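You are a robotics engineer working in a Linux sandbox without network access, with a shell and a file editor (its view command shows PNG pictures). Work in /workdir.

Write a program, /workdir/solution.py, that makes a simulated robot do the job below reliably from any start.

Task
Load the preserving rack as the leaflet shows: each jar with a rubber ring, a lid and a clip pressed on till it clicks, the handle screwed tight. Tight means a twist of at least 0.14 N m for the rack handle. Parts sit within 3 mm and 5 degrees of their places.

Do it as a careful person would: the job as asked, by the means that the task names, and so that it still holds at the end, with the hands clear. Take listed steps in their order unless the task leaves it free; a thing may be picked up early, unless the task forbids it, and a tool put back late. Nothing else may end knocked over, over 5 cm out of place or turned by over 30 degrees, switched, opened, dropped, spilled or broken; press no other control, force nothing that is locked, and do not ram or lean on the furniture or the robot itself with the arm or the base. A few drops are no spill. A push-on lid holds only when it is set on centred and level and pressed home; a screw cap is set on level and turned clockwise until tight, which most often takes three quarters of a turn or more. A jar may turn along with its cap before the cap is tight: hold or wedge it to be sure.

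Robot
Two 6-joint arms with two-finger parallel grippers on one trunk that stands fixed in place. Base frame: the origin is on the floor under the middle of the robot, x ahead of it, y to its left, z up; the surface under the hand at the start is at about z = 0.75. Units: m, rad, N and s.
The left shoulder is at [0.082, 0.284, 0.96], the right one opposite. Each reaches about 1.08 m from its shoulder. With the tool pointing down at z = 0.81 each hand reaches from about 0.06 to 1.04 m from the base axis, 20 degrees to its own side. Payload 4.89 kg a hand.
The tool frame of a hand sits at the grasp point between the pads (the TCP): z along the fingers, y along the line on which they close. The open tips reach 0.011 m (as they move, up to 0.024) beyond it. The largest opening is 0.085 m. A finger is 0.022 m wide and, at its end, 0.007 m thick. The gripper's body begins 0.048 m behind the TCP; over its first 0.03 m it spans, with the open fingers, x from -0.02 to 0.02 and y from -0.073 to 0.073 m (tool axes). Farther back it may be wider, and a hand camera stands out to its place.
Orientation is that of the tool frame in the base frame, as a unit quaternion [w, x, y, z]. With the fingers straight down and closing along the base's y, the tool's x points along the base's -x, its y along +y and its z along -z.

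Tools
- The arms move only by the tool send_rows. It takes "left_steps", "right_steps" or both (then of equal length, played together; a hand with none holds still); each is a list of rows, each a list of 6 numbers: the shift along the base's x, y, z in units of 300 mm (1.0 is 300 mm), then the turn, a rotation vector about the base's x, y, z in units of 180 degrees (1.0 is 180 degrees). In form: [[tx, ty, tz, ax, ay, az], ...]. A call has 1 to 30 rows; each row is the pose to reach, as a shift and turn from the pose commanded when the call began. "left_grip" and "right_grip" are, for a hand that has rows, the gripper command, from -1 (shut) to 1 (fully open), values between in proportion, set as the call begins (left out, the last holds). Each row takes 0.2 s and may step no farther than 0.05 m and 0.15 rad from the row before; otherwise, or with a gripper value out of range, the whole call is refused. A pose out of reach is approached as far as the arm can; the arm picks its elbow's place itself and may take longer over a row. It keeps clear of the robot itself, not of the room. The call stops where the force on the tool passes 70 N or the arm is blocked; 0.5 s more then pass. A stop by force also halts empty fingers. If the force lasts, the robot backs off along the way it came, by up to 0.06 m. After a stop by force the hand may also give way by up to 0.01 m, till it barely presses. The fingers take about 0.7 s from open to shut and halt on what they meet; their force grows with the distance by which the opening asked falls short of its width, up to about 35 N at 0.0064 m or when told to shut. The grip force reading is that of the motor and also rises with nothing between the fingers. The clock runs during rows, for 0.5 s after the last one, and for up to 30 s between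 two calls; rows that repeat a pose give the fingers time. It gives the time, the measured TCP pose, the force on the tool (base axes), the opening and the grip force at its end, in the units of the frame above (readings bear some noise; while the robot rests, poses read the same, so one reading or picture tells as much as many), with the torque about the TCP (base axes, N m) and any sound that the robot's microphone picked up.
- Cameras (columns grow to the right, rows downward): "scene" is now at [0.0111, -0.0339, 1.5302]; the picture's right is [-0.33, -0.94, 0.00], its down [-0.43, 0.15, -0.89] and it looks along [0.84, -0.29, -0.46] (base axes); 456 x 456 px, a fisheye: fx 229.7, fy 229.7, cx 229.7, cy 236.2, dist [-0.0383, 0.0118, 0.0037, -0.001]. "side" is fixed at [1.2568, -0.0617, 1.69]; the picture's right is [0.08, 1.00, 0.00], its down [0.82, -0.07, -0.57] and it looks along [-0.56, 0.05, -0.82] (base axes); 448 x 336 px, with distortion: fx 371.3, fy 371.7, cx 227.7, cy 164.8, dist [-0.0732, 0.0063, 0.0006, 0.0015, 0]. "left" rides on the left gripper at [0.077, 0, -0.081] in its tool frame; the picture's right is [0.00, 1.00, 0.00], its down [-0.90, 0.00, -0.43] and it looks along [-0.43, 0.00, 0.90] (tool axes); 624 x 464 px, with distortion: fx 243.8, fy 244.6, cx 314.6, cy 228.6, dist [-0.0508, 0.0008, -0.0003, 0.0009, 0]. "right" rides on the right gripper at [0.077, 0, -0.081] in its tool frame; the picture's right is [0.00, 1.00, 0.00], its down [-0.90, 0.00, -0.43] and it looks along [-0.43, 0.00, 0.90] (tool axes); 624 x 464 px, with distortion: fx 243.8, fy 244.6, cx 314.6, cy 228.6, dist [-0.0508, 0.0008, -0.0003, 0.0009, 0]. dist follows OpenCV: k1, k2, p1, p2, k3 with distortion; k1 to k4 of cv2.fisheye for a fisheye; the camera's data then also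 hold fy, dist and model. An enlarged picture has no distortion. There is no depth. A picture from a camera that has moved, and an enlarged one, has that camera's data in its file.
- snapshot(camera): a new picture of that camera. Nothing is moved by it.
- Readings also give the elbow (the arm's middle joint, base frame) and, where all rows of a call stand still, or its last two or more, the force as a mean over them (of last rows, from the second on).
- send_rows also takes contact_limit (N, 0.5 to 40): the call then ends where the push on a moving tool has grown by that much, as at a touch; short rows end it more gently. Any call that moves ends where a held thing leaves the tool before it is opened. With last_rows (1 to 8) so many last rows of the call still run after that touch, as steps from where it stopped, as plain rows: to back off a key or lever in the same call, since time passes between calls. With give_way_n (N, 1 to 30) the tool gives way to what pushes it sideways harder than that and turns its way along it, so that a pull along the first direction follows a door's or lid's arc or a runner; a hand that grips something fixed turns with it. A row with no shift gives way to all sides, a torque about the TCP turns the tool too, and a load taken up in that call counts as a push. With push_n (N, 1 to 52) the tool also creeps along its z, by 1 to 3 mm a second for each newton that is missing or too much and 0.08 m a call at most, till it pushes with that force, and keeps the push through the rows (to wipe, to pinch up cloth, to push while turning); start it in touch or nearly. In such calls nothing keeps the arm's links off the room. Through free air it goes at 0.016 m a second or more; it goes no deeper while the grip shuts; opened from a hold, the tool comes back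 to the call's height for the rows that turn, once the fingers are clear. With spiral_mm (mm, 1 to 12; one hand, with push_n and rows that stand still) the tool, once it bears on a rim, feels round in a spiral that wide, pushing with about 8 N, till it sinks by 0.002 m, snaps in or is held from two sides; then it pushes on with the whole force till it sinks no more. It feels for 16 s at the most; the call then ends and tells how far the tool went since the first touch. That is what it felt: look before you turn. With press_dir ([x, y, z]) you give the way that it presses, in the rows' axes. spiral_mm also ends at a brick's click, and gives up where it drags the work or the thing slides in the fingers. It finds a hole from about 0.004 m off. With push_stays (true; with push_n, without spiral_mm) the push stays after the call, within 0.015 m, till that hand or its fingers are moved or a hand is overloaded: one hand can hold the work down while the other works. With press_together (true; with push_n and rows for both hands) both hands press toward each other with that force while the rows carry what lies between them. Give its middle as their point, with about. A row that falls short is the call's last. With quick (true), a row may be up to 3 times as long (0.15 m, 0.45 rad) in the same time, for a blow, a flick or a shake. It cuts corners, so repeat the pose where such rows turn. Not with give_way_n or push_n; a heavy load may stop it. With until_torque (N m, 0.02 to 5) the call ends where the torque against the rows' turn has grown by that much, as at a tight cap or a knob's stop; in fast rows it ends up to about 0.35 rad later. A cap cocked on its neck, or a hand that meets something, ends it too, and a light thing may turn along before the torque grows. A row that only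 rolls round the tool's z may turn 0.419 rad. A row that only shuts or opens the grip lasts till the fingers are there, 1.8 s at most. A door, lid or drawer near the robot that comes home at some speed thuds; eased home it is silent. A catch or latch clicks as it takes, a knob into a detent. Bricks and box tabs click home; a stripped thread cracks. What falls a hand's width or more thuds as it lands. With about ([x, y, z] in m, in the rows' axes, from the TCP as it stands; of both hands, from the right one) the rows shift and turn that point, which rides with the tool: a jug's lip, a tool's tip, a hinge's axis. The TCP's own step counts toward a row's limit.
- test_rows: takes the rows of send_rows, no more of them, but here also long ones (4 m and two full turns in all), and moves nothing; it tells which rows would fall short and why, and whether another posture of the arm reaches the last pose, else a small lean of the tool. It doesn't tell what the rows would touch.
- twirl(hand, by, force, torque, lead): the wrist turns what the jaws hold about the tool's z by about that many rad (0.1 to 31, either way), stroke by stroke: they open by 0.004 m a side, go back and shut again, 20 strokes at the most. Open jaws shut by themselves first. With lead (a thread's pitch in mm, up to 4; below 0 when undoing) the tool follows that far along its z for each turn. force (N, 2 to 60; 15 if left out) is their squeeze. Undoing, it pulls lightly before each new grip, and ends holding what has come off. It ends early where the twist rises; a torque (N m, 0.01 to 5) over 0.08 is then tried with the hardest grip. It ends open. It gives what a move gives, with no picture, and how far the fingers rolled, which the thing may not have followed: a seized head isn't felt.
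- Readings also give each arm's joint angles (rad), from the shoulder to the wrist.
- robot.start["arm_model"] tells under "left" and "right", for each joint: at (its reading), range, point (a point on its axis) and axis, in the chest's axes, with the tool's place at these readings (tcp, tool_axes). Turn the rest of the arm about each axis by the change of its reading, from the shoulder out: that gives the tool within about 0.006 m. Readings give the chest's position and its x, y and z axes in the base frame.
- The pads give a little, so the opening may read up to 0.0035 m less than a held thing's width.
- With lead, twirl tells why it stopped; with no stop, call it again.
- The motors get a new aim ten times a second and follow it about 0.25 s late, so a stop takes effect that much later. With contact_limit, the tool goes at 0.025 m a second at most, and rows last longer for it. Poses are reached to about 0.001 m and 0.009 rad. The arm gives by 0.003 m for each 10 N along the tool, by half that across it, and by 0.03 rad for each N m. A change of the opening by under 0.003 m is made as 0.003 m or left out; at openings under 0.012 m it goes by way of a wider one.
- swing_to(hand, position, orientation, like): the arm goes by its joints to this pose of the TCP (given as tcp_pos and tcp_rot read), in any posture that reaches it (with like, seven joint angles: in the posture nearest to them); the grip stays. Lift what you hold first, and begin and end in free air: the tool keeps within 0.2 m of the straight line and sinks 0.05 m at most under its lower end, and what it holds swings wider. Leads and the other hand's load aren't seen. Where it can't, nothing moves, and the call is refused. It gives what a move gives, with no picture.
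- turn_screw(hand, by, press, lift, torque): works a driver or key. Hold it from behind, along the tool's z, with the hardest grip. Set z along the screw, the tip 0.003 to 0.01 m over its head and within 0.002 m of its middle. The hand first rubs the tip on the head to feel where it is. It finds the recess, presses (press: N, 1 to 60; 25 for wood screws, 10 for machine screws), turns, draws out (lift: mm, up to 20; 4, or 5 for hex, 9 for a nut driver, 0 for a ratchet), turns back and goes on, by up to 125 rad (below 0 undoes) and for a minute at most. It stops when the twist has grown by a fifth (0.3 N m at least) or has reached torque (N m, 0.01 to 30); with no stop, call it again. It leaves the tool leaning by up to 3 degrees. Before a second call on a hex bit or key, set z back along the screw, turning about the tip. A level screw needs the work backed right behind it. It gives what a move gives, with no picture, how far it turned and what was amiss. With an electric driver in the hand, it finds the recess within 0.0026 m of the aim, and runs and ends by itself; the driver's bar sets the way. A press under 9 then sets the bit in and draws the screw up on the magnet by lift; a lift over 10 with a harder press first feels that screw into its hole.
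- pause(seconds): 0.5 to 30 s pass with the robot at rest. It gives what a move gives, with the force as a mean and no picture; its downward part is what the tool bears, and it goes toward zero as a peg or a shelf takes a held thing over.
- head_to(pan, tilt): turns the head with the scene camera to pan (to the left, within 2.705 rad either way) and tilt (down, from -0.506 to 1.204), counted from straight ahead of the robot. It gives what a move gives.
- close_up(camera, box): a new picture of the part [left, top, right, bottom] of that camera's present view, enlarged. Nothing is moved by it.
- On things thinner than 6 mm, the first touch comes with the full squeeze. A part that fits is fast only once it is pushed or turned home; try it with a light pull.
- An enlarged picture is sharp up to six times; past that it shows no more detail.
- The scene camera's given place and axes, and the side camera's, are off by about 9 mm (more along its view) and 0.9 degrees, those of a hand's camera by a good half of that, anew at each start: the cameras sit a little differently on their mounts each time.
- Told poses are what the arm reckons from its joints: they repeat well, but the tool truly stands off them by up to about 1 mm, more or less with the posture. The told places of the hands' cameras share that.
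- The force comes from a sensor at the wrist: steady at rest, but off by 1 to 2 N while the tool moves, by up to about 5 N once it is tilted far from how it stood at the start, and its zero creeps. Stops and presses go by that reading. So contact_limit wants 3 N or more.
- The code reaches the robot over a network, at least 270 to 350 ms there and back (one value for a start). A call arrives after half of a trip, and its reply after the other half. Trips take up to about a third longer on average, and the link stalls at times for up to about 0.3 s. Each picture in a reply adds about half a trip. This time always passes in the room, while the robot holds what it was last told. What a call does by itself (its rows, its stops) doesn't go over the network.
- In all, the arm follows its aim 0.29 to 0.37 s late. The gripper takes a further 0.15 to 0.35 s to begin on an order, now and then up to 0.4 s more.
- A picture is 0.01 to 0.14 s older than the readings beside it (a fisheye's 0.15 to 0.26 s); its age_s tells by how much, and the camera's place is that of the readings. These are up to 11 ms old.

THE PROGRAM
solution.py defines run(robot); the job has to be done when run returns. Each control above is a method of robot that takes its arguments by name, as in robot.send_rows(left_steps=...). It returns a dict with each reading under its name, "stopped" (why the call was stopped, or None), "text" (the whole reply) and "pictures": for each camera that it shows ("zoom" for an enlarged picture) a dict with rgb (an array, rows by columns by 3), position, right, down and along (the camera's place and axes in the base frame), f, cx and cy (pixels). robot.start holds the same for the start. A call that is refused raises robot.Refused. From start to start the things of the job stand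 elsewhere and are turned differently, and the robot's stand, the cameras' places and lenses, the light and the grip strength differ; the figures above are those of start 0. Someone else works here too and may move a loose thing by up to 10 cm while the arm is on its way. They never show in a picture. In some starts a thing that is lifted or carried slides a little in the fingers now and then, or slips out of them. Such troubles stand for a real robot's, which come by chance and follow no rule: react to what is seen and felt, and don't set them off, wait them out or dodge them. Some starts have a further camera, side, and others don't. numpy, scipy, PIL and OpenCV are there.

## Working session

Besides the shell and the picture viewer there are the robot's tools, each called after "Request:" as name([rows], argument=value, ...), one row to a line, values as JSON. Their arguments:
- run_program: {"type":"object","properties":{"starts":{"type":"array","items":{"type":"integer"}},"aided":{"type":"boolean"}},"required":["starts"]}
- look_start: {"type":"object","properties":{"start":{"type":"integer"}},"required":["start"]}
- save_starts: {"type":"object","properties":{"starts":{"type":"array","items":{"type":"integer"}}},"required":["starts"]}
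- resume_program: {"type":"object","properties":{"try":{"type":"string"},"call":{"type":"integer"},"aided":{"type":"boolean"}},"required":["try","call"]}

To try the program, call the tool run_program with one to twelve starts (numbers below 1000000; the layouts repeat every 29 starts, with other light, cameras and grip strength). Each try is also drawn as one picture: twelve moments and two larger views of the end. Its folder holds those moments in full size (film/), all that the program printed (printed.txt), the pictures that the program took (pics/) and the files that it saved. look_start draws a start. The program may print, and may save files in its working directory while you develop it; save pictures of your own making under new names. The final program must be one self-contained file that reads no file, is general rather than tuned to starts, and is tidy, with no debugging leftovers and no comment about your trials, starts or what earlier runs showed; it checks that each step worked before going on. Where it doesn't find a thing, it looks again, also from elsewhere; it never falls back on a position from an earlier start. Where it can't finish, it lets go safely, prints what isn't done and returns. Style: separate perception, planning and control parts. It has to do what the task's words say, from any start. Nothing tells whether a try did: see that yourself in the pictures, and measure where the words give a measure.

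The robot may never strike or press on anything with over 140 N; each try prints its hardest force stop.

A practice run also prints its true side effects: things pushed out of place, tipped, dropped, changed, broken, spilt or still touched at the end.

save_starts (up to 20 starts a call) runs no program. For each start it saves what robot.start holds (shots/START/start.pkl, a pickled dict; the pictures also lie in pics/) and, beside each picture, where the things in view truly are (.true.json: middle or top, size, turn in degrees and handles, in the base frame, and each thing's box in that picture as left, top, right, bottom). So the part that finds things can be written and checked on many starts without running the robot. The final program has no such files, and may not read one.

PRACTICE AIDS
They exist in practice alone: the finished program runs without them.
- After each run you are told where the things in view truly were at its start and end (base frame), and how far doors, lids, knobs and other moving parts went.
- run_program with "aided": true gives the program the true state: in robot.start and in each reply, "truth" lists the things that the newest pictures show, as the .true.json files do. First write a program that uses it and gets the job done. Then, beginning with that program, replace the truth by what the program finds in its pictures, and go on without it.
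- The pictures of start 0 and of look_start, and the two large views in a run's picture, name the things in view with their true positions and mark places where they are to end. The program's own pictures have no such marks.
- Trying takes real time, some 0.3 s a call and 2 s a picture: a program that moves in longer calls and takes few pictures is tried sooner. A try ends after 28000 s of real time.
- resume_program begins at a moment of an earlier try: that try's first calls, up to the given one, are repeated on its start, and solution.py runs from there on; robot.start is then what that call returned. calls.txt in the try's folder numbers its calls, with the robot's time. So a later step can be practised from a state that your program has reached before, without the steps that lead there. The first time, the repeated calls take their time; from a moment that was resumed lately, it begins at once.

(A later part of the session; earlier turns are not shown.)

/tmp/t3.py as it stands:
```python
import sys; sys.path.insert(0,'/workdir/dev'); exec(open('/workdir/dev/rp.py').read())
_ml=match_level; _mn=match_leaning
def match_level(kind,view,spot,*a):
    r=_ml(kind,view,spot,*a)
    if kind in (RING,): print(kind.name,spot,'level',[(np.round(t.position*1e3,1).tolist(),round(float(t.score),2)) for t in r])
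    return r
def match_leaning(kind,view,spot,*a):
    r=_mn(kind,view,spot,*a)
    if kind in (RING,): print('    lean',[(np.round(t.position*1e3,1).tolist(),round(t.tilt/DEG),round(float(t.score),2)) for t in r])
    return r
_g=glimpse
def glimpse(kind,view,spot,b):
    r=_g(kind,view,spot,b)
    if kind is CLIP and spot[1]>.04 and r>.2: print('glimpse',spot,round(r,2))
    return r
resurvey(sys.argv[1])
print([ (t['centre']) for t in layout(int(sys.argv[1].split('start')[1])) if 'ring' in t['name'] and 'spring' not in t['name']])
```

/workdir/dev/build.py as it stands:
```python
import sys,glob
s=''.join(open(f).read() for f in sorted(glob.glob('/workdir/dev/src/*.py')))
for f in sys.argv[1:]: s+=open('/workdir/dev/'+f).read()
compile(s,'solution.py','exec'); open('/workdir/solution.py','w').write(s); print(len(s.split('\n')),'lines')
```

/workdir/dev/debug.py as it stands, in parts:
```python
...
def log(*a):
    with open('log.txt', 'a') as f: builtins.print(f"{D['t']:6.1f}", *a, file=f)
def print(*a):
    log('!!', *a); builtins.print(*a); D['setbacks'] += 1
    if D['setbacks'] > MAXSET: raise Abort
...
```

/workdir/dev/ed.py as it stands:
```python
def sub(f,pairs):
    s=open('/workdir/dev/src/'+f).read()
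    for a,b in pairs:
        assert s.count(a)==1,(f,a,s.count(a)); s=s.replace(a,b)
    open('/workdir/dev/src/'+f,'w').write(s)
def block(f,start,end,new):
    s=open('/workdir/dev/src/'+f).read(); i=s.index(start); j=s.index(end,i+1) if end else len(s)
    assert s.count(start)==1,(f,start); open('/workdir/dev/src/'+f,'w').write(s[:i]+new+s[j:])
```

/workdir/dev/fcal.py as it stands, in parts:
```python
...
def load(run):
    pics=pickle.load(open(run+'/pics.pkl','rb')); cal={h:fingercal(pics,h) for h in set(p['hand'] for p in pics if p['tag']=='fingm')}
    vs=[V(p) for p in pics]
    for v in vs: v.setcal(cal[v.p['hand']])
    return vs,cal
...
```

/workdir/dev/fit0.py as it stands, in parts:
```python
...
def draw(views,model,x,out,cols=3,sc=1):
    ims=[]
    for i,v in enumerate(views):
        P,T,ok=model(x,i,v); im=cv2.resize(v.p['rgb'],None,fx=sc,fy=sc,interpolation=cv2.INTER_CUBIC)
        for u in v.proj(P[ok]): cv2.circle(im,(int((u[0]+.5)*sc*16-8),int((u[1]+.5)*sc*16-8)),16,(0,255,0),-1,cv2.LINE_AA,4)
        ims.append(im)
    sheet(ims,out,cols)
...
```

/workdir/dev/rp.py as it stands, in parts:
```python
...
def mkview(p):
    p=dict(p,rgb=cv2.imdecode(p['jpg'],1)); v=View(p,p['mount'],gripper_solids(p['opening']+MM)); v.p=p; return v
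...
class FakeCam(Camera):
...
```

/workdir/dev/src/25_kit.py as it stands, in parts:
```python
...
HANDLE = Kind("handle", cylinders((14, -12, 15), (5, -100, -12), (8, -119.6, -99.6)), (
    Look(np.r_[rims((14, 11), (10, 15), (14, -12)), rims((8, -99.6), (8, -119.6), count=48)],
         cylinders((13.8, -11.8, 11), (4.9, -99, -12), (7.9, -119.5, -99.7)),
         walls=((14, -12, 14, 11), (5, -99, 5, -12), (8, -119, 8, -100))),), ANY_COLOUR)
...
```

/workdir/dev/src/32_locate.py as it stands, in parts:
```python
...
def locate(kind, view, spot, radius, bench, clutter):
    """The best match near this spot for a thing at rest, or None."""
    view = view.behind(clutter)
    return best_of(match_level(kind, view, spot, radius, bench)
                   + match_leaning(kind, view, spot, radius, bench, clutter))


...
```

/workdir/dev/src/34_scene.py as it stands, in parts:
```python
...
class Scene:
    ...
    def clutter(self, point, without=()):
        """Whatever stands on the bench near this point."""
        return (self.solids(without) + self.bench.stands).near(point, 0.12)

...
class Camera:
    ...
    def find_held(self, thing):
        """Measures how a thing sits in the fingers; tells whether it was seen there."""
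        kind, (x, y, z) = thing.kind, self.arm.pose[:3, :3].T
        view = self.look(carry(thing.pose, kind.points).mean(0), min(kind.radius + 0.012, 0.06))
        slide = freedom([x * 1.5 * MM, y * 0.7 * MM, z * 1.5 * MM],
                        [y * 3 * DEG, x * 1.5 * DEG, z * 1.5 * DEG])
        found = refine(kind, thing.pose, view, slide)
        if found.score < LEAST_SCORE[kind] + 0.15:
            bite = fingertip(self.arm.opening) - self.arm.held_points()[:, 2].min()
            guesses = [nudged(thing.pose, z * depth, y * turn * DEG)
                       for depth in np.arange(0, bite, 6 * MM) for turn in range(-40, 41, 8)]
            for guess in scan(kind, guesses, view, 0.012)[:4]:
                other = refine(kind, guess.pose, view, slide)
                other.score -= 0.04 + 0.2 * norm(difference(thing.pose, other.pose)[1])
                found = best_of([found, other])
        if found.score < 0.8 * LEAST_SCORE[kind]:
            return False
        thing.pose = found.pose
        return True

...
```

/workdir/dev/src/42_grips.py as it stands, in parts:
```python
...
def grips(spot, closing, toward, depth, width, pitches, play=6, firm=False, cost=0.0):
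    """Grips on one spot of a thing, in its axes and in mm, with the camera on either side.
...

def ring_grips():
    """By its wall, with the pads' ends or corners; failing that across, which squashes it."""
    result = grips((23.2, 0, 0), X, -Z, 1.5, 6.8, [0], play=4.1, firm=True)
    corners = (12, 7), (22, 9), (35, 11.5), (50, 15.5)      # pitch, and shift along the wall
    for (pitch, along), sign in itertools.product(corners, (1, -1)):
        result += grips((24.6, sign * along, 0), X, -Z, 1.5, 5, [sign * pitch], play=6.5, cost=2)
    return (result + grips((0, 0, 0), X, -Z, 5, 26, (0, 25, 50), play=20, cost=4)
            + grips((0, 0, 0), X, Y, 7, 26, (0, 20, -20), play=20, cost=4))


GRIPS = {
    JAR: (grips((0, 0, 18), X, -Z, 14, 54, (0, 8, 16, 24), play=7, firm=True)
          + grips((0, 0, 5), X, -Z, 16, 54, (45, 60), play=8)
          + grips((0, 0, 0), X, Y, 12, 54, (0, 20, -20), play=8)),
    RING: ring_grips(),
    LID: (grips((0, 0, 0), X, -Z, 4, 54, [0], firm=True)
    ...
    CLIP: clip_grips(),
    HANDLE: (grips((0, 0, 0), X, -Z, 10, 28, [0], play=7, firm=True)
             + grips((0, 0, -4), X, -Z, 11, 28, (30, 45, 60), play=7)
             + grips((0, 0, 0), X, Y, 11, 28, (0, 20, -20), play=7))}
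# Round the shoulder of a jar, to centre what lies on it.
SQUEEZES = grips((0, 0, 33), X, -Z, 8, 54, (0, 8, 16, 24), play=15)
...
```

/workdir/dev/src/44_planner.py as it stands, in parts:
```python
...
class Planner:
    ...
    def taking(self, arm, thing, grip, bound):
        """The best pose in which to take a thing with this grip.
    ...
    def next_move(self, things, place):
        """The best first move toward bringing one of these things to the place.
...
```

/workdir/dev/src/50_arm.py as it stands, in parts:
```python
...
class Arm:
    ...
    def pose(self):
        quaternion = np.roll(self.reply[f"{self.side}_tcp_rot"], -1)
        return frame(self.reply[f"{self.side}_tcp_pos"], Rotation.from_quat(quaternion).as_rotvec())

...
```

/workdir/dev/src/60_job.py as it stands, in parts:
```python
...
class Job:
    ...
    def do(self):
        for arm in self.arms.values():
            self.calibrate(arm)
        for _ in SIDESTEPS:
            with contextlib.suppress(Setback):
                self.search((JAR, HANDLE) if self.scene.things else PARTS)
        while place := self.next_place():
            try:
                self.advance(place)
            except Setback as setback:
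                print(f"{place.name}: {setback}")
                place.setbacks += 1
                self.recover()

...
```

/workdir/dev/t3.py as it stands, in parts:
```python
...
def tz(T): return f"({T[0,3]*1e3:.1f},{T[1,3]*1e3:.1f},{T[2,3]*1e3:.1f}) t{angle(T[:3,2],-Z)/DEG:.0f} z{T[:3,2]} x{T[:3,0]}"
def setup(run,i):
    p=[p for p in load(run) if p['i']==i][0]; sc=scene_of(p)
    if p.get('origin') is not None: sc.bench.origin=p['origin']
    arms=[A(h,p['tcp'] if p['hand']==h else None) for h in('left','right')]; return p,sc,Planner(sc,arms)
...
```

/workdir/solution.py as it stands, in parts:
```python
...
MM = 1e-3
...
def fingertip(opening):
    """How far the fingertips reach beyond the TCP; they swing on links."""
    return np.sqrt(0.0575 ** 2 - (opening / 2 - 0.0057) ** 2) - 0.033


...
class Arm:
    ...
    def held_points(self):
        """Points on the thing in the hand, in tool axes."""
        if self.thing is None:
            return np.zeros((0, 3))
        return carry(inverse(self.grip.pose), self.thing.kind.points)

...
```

```bash
cd /workdir/runs; rm -rf */pics; grep -h "DROP lid" 033*/log.txt | cut -c1-120; grep -B12 "DROP lid" 033_start130/log.txt | grep MOVE; for s in 131 132 133 129; do echo == $s; n=$(grep -n "DROP handle" 033_start$s/log.txt | head -1 | cut -d: -f1); sed -n "$n,\$p" 033_start$s/log.txt | grep -v "    #\|watch\|survey p\|seated.*None" | cut -c1-150 | head -22; done
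```

```text
 811.3 DROP lid (864.2,-320.8,793.6) t11 rack [  34.2 -241.5   26.6]
 929.7 DROP lid (605.6,-85.6,828.1) t2 rack [-225.2   -6.3   61.1]
 642.2 DROP lid (611.9,-49.1,860.5) t2 rack [-217.8   31.7   93.5]
 996.3 DROP lid (860.5,-275.4,788.7) t0 rack [ -19.6 -195.4   21.7]
 679.0 DROP lid (678.5,-105.2,900.5) t1 rack [-151.    74.   133.5]
 642.2 DROP lid (958.1,-175.6,799.3) t1 rack [127.6 -44.6  32.3]
 766.0 DROP lid (907.5,-389.4,789.3) t3 rack [  78.1 -209.2   22.3]
 743.6 DROP lid (906.8,-272.7,855.2) t0 rack [  26.4 -142.3   88.2]
 624.6 MOVE lid 1 #241 wall951 right grip 3 (655.5,-341.7,786.4) t3 y165 to place c-0.5
== 131
1751.2 DROP handle (812.6,-80.3,991.5) t0 rack [-67.5  -0.3 224.5]
1756.8 !! handle: the handle slipped out of the fingers
          handle (920.8,-80.6,784.4) t102 s0.60
1764.6 !! handle: the fingers can't get at a handle
          handle (921.1,-80.3,783.2) t104 s0.58
1795.9 !! handle: the fingers can't get at a handle
1928.7 !! handle: no handle is in sight
          handle (920.5,-79.9,783.8) t102 s0.47
1955.6 !! handle: the fingers can't get at a handle
          handle (921.0,-80.2,783.4) t104 s0.58
1985.8 !! handle: the fingers can't get at a handle
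2127.2 !! handle: no handle is in sight
          handle (920.6,-80.1,783.4) t102 s0.43
2151.7 !! handle: the fingers can't get at a handle
          handle (920.9,-80.2,783.3) t104 s0.57
2177.3 !! handle: the fingers can't get at a handle
2211.5 !! Not done: handle
== 132
1315.9 DROP handle (694.5,-179.7,925.9) t0 rack [-135.1   -0.5  158.9]
1321.7 !! handle: the handle slipped out of the fingers
1400.1 !! handle: no handle is in sight
1463.8 !! handle: no handle is in sight
          handle (818.9,-178.0,800.5) t76 s0.42
1486.3 !! handle: the fingers can't get at a handle
          handle (819.4,-179.3,798.2) t77 s0.49
1543.8 !! handle: the fingers can't get at a handle
1629.8 !! handle: no handle is in sight
1683.0 !! handle: no handle is in sight
          handle (1149.4,-425.3,764.4) t87 s0.37
1730.2 !! handle: the fingers can't get at a handle
1821.1 !! handle: no handle is in sight
1840.3 !! Not done: handle
== 133
1510.3 DROP handle (830.4,-131.2,990.0) t0 rack [ -0.1  -0.2 223. ]
1516.2 !! handle: the handle slipped out of the fingers
          handle (998.2,94.1,765.4) t100 s0.38
1587.3 !! handle: the fingers can't get at a handle
          handle (700.9,-143.4,776.5) t87 s0.48
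1664.9 !! handle: the fingers can't get at a handle
          handle (700.8,-143.5,776.5) t87 s0.48
1735.0 !! handle: the fingers can't get at a handle
          handle (998.1,94.0,765.7) t100 s0.38
1800.2 !! handle: the fingers can't get at a handle
1953.5 !! handle: no handle is in sight
          handle (706.9,-145.0,776.5) t87 s0.41
2026.8   again p199 True handle (701.3,-137.2,799.8) t78 s0.46 d[-5.5  7.7 23.4] r12.9 
2035.4   again p200 True handle (702.3,-137.1,798.2) t76 s0.49 d[ 0.9  0.1 -1.7] r1.4 
2035.4 MOVE handle #665 wall3176 left grip 6 (700.3,-137.3,817.3) t16 y-177 to aside(540.0,0.0,763.6) t90 c11.0
2046.8   feel (700.3,-137.3,817.3) t16 y-177 short -0.8 1.0N off [ 0.3 -0.1]
2050.0   hold True 28.1
2070.7   held p201 True s0.49 d[-0.3 -1.6  0.7] r1.8 
2080.6   held p202 True s0.49 d[0.  0.1 0.2] r0.8 
2086.4   feel (551.3,11.3,874.3) t61 y-135 short 0.9 2.1N off [-0.2  0.3]
2099.2   again p203 True handle (541.9,0.4,869.6) t0 s0.63 d[ 2.2 -0.  -0.9] r134.6 
2104.7   again p204 True handle (541.6,-0.1,869.6) t0 s0.54 d[-0.3 -0.5  0. ] r0.0 
== 129
1857.8 DROP handle (830.7,-78.8,941.3) t1 rack [ -0.1   0.6 174.3]
1863.5 !! handle: the handle slipped out of the fingers
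1927.5 !! handle: no handle is in sight
1982.7 !! handle: no handle is in sight
          handle (832.4,-120.8,887.1) t18 s0.57
2027.0   again p176 True handle (831.4,-119.1,893.5) t20 s0.57 d[-1.   1.7  6.5] r1.3 
2027.0 MOVE handle #749 wall3210 right grip 0 (831.4,-123.8,906.6) t20 y91 to place c-49.3
2040.1   feel (831.4,-123.8,906.6) t20 y91 short -0.5 1.0N off [ 0.8 -0. ]
2044.3   hold True 27.1
2050.0   held p177 True s0.57 d[ 1.3  0.6 -0.2] r0.9 
2050.0   mark p178 True d[-0.3  0.7  0. ] r0.1 
2059.2   held p179 True s0.57 d[ 0.7  0.9 -0.5] r0.3 
2059.2   mark p180 True d[ 0.4 -0.5  0. ] r0.1 
2062.5   held p181 True s0.57 d[0.2 0.3 0.1] r0.1 
2062.5   mark p182 True d[-0.1  0.   0. ] r0.0 
2071.7   feel (831.0,-80.6,913.0) t1 y-74 short 5.8 1.8N off [-0.1  0.4]
2103.1   SPIRAL True #786 moved [-0.6  1.4 -6.8]
2104.9   feel (831.0,-80.6,913.0) t1 y-74 short -1.0 4.2N off [-0.7  1.6]
2218.1   seated p183 s0.62 d[-0.2  0.2  0. ] t0.0 
2224.2 !! The rack is loaded.
```

```bash
cd /workdir/dev; export OMP_NUM_THREADS=1; cat > e_tmp.py <<'EOF'
from ed import *
sub('42_grips.py',[("""def ring_grips():
""","""def handle_grips():
    \"\"\"From above by the knob; for a fallen handle also by its rod or foot.\"\"\"
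    result = (grips((0, 0, 0), X, -Z, 10, 28, [0], play=7, firm=True)
              + grips((0, 0, -4), X, -Z, 11, 28, (30, 45, 60), play=7)
              + grips((0, 0, 0), X, Y, 11, 28, (0, 20, -20), play=7))
    for height, width in ((-30, 10), (-48, 10), (-66, 10), (-84, 10), (-112, 16)):
        result += grips((0, 0, height), X, Y, 6, width, (0, 25, -25), play=4.5, cost=3)
    return result


def ring_grips():
"""),
("""    HANDLE: (grips((0, 0, 0), X, -Z, 10, 28, [0], play=7, firm=True)
             + grips((0, 0, -4), X, -Z, 11, 28, (30, 45, 60), play=7)
             + grips((0, 0, 0), X, Y, 11, 28, (0, 20, -20), play=7))}
""","""    HANDLE: handle_grips()}
""")])
EOF
python3 e_tmp.py; python3 - <<'EOF'
exec(open('t3.py').read().split("if __name__")[0])
for run in ('033_start131','033_start132','033_start133'):
    P=load(run); seen=[]
    for k,p in enumerate(P):
        pass
    import re
    L=open(f'/workdir/runs/{run}/log.txt').read().split('DROP handle')[1]
    print(run,re.findall(r'survey p(\d+)[^\n]*\n\s+handle ([^\n]*)',L))
EOF
```

```text
033_start131 [('163', '(920.8,-80.6,784.4) t102 s0.60'), ('166', '(921.1,-80.3,783.2) t104 s0.58'), ('186', '(920.5,-79.9,783.8) t102 s0.47'), ('189', '(921.0,-80.2,783.4) t104 s0.58'), ('207', '(920.6,-80.1,783.4) t102 s0.43'), ('211', '(920.9,-80.2,783.3) t104 s0.57')]
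033_start132 [('150', '(818.9,-178.0,800.5) t76 s0.42'), ('153', '(819.4,-179.3,798.2) t77 s0.49'), ('181', '(1149.4,-425.3,764.4) t87 s0.37')]
033_start133 [('151', '(998.2,94.1,765.4) t100 s0.38'), ('159', '(700.9,-143.4,776.5) t87 s0.48'), ('167', '(700.8,-143.5,776.5) t87 s0.48'), ('176', '(998.1,94.0,765.7) t100 s0.38'), ('198', '(706.9,-145.0,776.5) t87 s0.41')]
```

```bash
cd /workdir/dev; export OMP_NUM_THREADS=1; python3 - <<'EOF'
exec(open('t3.py').read().split("if __name__")[0])
ims=[]
for run,i in (('033_start131',163),('033_start132',153),('033_start133',159)):
    p,sc,pl=setup(run,i); v=mkview(p); cam=FakeCam([p])
    guess={'033_start131':(.921,-.08,.784),'033_start132':(.819,-.179,.8),'033_start133':(.701,-.14,.79)}[run]
    s=np.array(guess); t=locate(HANDLE,v,s,.028,sc.bench,sc.clutter(s)); sc.things.append(t)
    print(run,t.position*1e3,t.pose[:3,2],t.score)
    for a in pl.arms: print([(k,float(round(r[0],1))) for k,g in enumerate(GRIPS[HANDLE]) for r in [pl.taking(a,t,g,np.inf)] if r])
    m=pl.next_move([t],sc.places[-1]); print(m and (m.arm.side,GRIPS[HANDLE].index(m.grip),tz(m.tool),m.cost))
    ims.append(draw(v,[t],run))
ims.append(mkview([q for q in load('033_start132') if q['i']==152][0]).p['rgb'])
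ims=[cv2.resize(i,(624,464)) for i in ims]
cv2.imwrite('a.png',cv2.cvtColor(np.vstack([np.hstack(ims[:2]),np.hstack(ims[2:])]),cv2.COLOR_RGB2BGR))
EOF
```

```text
033_start131 [920.63 -80.57 784.72] [ 0.98 -0.04 -0.21] 0.5992740250056366
[]
[]
None
033_start132 [ 819.38 -179.28  798.36] [ 0.97 -0.    0.23] 0.49026407493590163
[(26, 24.0), (27, 24.8), (28, 7.1), (29, 9.5), (32, 4.0), (33, 3.8), (34, 5.5), (35, 8.0), (38, 6.2), (39, 6.0), (42, 10.5), (43, 9.9)]
[(29, 9.4), (32, 5.3), (33, 3.7), (35, 7.8), (38, 14.2), (39, 5.9), (43, 5.4)]
('right', 33, '(733.4,-179.2,796.7) t14 z[ 0.23 -0.   -0.97] x[-0.97  0.   -0.23]', np.float64(-29.404893352290955))
033_start133 [ 700.94 -143.39  776.48] [-0.99 -0.1   0.05] 0.4789739222152279
[(14, 10.7), (15, 11.2), (18, 4.8), (19, 4.3), (24, 8.0), (25, 7.5)]
[(18, 4.8), (24, 8.0)]
('left', 19, '(722.0,-141.2,796.4) t22 z[ 0.38  0.04 -0.92] x[0.92 0.09 0.38]', np.float64(21.92962823179197))
```

View /workdir/dev/a.png

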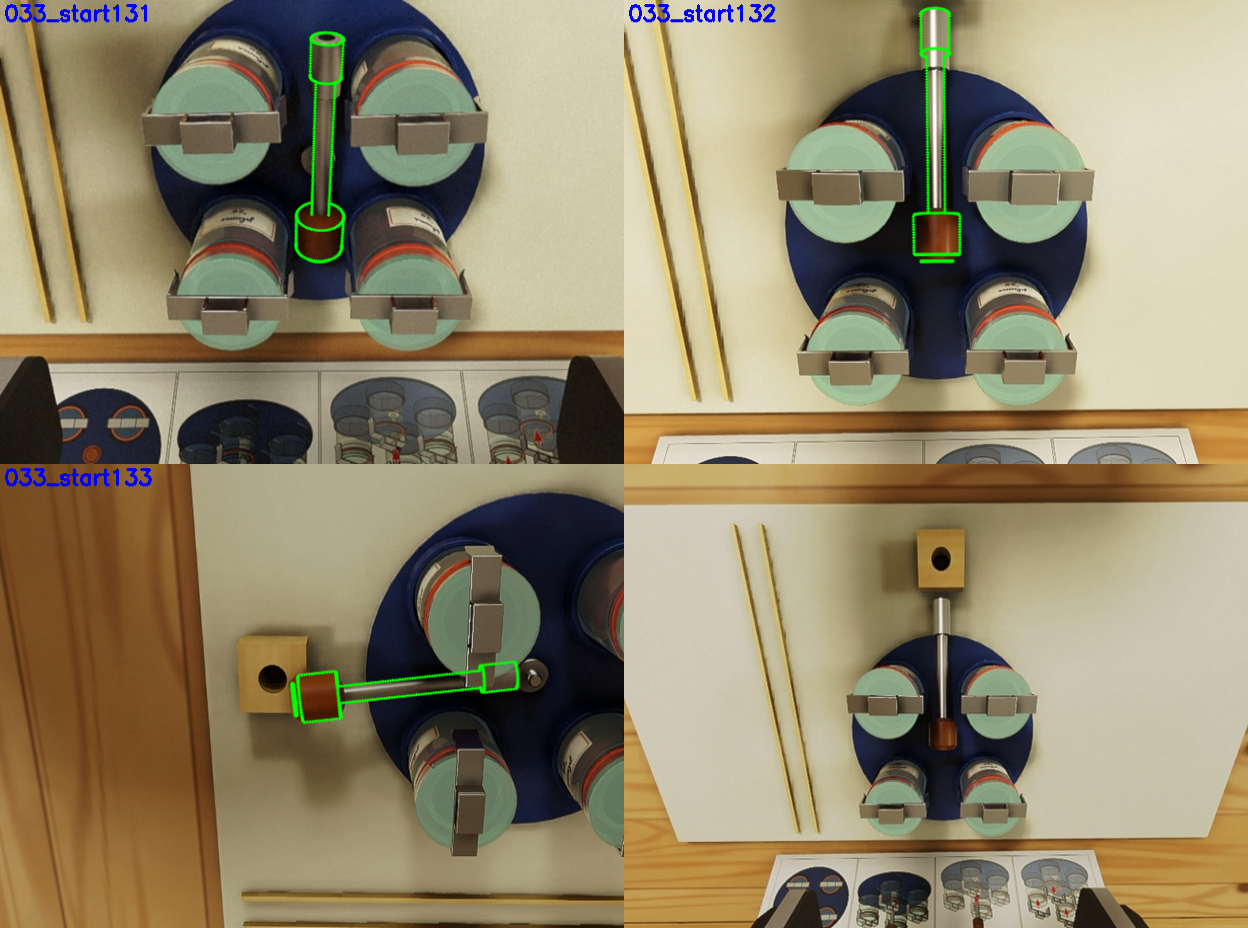

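```bash
cd /workdir/runs; f(){ n=$(grep -n "$2" $1/log.txt | head -1 | cut -d: -f1); sed -n "$((n-$3)),$((n+$4))p" $1/log.txt | grep -v "    #" | cut -c1-150; echo; }; f 033_start133 "can't get at a lid" 1 14; f 033_start134 "can't get at a clip" 0 6;  f 033_start131 "can't get at a clip" 0 6; f 033_start131 "DROP jar" 0 62
```

```text
 848.5   seated p104 s0.85 d[ 0.4 -0.1  0. ] t0.0 err[-0.3 -0.4  0.5] tt0
 848.5 !! lid 4: the fingers can't get at a lid
 855.9   watch p105 d[0. 0. 0.] r0.0
 859.3 survey p107 cpu1 ((-1, 1), True) 
          lid (964.1,-175.0,765.5) t22 s0.78
 867.2   again p108 True lid (964.3,-174.8,766.1) t22 s0.76 d[0.2 0.2 0.6] r2.8 err[ 0.3 -0.8 -0.9] tt23
 867.2 MOVE lid 4 #349 wall1299 right grip 5 (965.3,-175.4,788.4) t6 y166 to place c22.8
 877.0   feel (965.3,-175.4,788.4) t6 y166 short 0.0 0.5N off [ 0.3 -0.2]
 880.9   hold True 54.0
 899.7   held p109 False s0.76 d[0. 0. 0.] r0.0 err[ 0.7  2.3 -1.2] tt8
 899.7   mark p110 True d[ 0.1 -0.4  0. ] r0.0 err[-0.  -1.1  0. ] tt0
 906.2   feel (778.1,-179.6,873.0) t27 y180 short 8.6 0.8N off [0.1 0.3]

1440.6 !! clip 4: the fingers can't get at a clip
1446.1   watch p136 d[0. 0. 0.] r0.0
1457.9 survey p140 cpu38 ((-1, 1), True)
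1508.3 survey p143 cpu36 ((-0.29, 0.08), True) 
          clip (620.8,65.4,764.9) t117 s0.54
1554.8   again p144 True clip (622.2,65.0,766.5) t124 s0.61 d[ 1.3 -0.4  1.6] r7.3 err[ 0.2 -0.   0.5] tt117
1558.8   again p145 True clip (621.7,65.2,765.7) t119 s0.67 d[-0.5  0.2 -0.8] r5.5 err[-0.3  0.2 -0.3] tt117

1581.0 !! clip 4: the fingers can't get at a clip
1589.2   watch p152 d[0. 0. 0.] r0.0
1591.8 survey p154 cpu36 ((-1, 1), True) 
          clip (970.0,263.8,767.6) t91 s0.57
1634.7   again p155 True clip (969.6,265.2,767.9) t91 s0.56 d[-0.4  1.4  0.3] r0.4 err[-0.4  0.2  0.9] tt91
1634.7 MOVE clip 4 #592 wall2491 left grip 12 (941.2,279.2,786.9) t37 y179 to aside(560.0,0.0,757.0) t90 c11.7
1643.0   feel (941.2,279.2,786.9) t37 y179 short -0.2 0.2N off [0.7 0.1]

 300.3 DROP jar (965.0,84.6,877.2) t0 rack [ 85.2 165.  110.2]
 306.2 !! jar 3: the jar slipped out of the fingers
 313.0   watch p44 d[0. 0. 0.] r0.0
 316.1 survey p46 cpu12 ((-1, 1), True) 
          jar (910.9,139.1,804.0) t0 s0.75
 332.1   again p47 False jar (885.3,85.1,804.0) t0 s0.59 d[0. 0. 0.] r0.0 err[-25.7 -53.9   0. ] tt0
 332.1 !! jar 3: the jar is no longer where it was
 339.0   watch p48 d[0. 0. 0.] r0.0
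 342.1 survey p50 cpu14 ((-1, 1), True) 
          jar (964.3,86.6,804.0) t0 s0.64
 358.9   again p51 True jar (911.5,139.1,804.0) t0 s0.60 d[0.6 0.  0. ] r0.0 err[0.5 0.1 0. ] tt0
 358.9 MOVE jar 3 #130 wall512 left grip 3 (910.4,139.1,829.7) t8 y180 to place c0.5
 368.0   feel (910.4,139.1,829.7) t8 y180 short 0.2 0.5N off [-0.  -0.3]
 371.6   hold True 53.9
 382.9 !! jar 3: the left arm was stopped on its way
 394.3   watch p52 d[0. 0. 0.] r0.0
 419.2   held p53 True s0.60 d[  0.3   0.8 -20.5] r2.2 err[0.1 0.  0.9] tt2
 421.6   held p54 True s0.60 d[ 1.   0.6 -0.1] r1.6 err[0.6 0.1 0.3] tt0
 424.7   held p55 True s0.60 d[-0.2 -0.2 -0.2] r0.1 err[ 1.  -0.1  0.1] tt1
 429.2   held p56 True s0.60 d[ 0.9  0.4 -0.1] r0.6 err[0.8 0.5 0.4] tt1
 433.9   feel (477.0,158.4,839.0) t8 y-148 short 1.2 0.9N off [ 0.2 -0.2]
 439.8   again p57 True jar (478.4,158.5,792.0) t0 s0.84 d[-1.6 -1.2 -1.2] r60.0 err[0.4 0.5 0. ] tt0
 442.5   again p58 True jar (478.7,158.4,792.0) t0 s0.71 d[ 0.3 -0.   0. ] r0.0 err[0.7 0.4 0. ] tt0
 448.1   again p59 True jar (478.0,157.9,792.0) t0 s0.72 d[-0.7 -0.5  0. ] r0.0 err[-0.  -0.1  0. ] tt0
 448.1 MOVE jar 3 #168 wall660 left grip 3 (477.4,158.8,817.7) t8 y120 to place c0.3
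 455.8   feel (477.4,158.8,817.7) t8 y120 short -0.2 0.4N off [-0.7 -0.2]
 459.4   hold True 53.6
 481.6   held p60 True s0.72 d[-0.3 -0.4  1.5] r0.5 err[-0.8  0.1  1.3] tt0
 481.6   mark p61 True d[ 0.4 -0.   0. ] r0.1 
 487.0   feel (833.2,-34.3,833.4) t9 y180 short 1.5 1.0N off [ 0.4 -0.4]
 492.7   seated p62 s0.64 d[ 1.1 -0.5  0. ] t0.0 err[0.2 0.2 0. ] tt0
 496.0   again p63 True jar (964.4,86.5,804.0) t0 s0.51 d[ 0.1 -0.1  0. ] r0.0 err[0.4 0.5 0. ] tt0
 496.0 MOVE jar 4 #185 wall723 left grip 5 (962.0,87.2,830.7) t16 y165 to place c1.4
 507.5   feel (962.0,87.2,830.7) t16 y165 short 0.1 0.5N off [-0.6 -0.2]
 511.2   hold True 53.1
 540.2   held p64 True s0.51 d[-0.8  0.7  1.2] r0.9 err[-0.7  0.6  0.6] tt0
 540.2   mark p65 True d[-0.2  0.4  0. ] r0.2 
 546.0   feel (832.7,-124.7,834.5) t16 y134 short 1.4 1.0N off [-0.7 -0.1]
 551.4   seated p66 s0.54 d[ 0.3 -1.7  0. ] t0.0 err[ 0.3 -0.9  0. ] tt0
 564.4   again p67 True ring (724.8,-250.6,770.5) t0 s0.90 d[ 1.3 -0.3  0. ] r0.0 err[-0.2 -0.6  0.5] tt0
 569.5   again p68 True ring (724.9,-250.4,770.5) t0 s0.90 d[0.1 0.2 0. ] r0.0 err[-0.1 -0.4  0.5] tt0
 569.5 MOVE ring 1 #209 wall816 right grip 1 (724.8,-273.6,793.5) t0 y180 to place c3.0
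 577.1   feel (724.8,-273.6,793.5) t0 y180 short 0.2 0.5N off [-0.3  0.3]
 581.2   feel (724.8,-280.6,793.5) t0 y180 short -4.5 0.7N off [0.  0.3]
 584.0   hold True 6.7
 610.6   held p69 True s0.90 d[ 0.4 -0.2  0.5] r1.7 err[-0.6 -0.4  0.2] tt5
 610.6   mark p70 True d[-0.2 -0.2  0. ] r0.0 err[-0.3 -0.1  0. ] tt0
 614.8   feel (905.4,-46.0,869.0) t4 y122 short 6.7 0.8N off [ 0.6 -1.1]
 620.7   seated p71 s0.80 d[-0.2 -0.1  0. ] t0.0 err[-0.5 -0.2  0.5] tt0
 624.7   again p72 True ring (805.0,-250.4,770.5) t0 s0.90 d[ 1.4 -0.   0. ] r0.0 err[-0.  -0.4  0.5] tt0
 624.7 MOVE ring 2 #229 wall904 right grip 1 (804.9,-273.6,793.5) t0 y180 to place c0.1
 632.0   feel (804.9,-273.6,793.5) t0 y180 short 0.3 0.6N off [-0.4 -0.3]
 636.0   feel (804.9,-280.6,793.5) t0 y180 short -4.3 0.7N off [ 0.4 -0.1]
 639.0   hold True 6.7
```

```bash
cd /workdir/dev; cat > e_tmp.py <<'EOF'
from ed import *
sub('34_scene.py',[("""            bite = fingertip(self.arm.opening) - self.arm.held_points()[:, 2].min()
""","""            bite = max(fingertip(self.arm.opening) - self.arm.held_points()[:, 2].min(), MM)
""")])
sub('60_job.py',[("""            except Setback as setback:
                print(f"{place.name}: {setback}")
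                place.setbacks += 1
""","""            except Exception as trouble:    # whatever it is, the hand must not be left holding on
                print(f"{place.name}: {trouble}")
                place.setbacks += 1
""")])
EOF
python3 e_tmp.py; python3 build.py; awk 'length>100' ../solution.py; python3 -c "
import ast,sys,re
src=open('/workdir/solution.py').read(); t=ast.parse(src)
names=[n.name for n in ast.walk(t) if isinstance(n,(ast.FunctionDef,ast.ClassDef))]+[x.id for n in t.body if isinstance(n,ast.Assign) for tt in n.targets for x in ast.walk(tt) if isinstance(x,ast.Name)]
print('unused',[n for n in set(names) if len(re.findall(r'\b'+n+r'\b',src))<2])
for imp in ('contextlib','copy','functools','itertools','field','replace','KDTree','dijkstra'): print(imp,len(re.findall(r'\b'+imp+r'\b',src)),end=' ')
"; grep -n "^# ==" -A1 ../solution.py | grep -v "^--\|=====" | head -20; cp ../solution.py final_a.py
```

```text
2244 lines
unused ['__post_init__', '__add__']
contextlib 6 copy 4 functools 5 itertools 10 field 3 replace 6 KDTree 2 dijkstra 2 19-# Geometry
21-MM = 1e-3
209-# What the parts and the hand look like
211-ANY_COLOUR = np.eye(3) * 0.65
386-# Perception
388-TABLE_TOP = 0.750
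1205-# Planning
1207-LEAST_BEND = 0.2        # of the elbow
1678-# Control
1680-WIDEST = 0.085
1883-# The task
1885-PARKING = {"left": pointing((0.42, 0.5, 0.98), -Z, -X),
```

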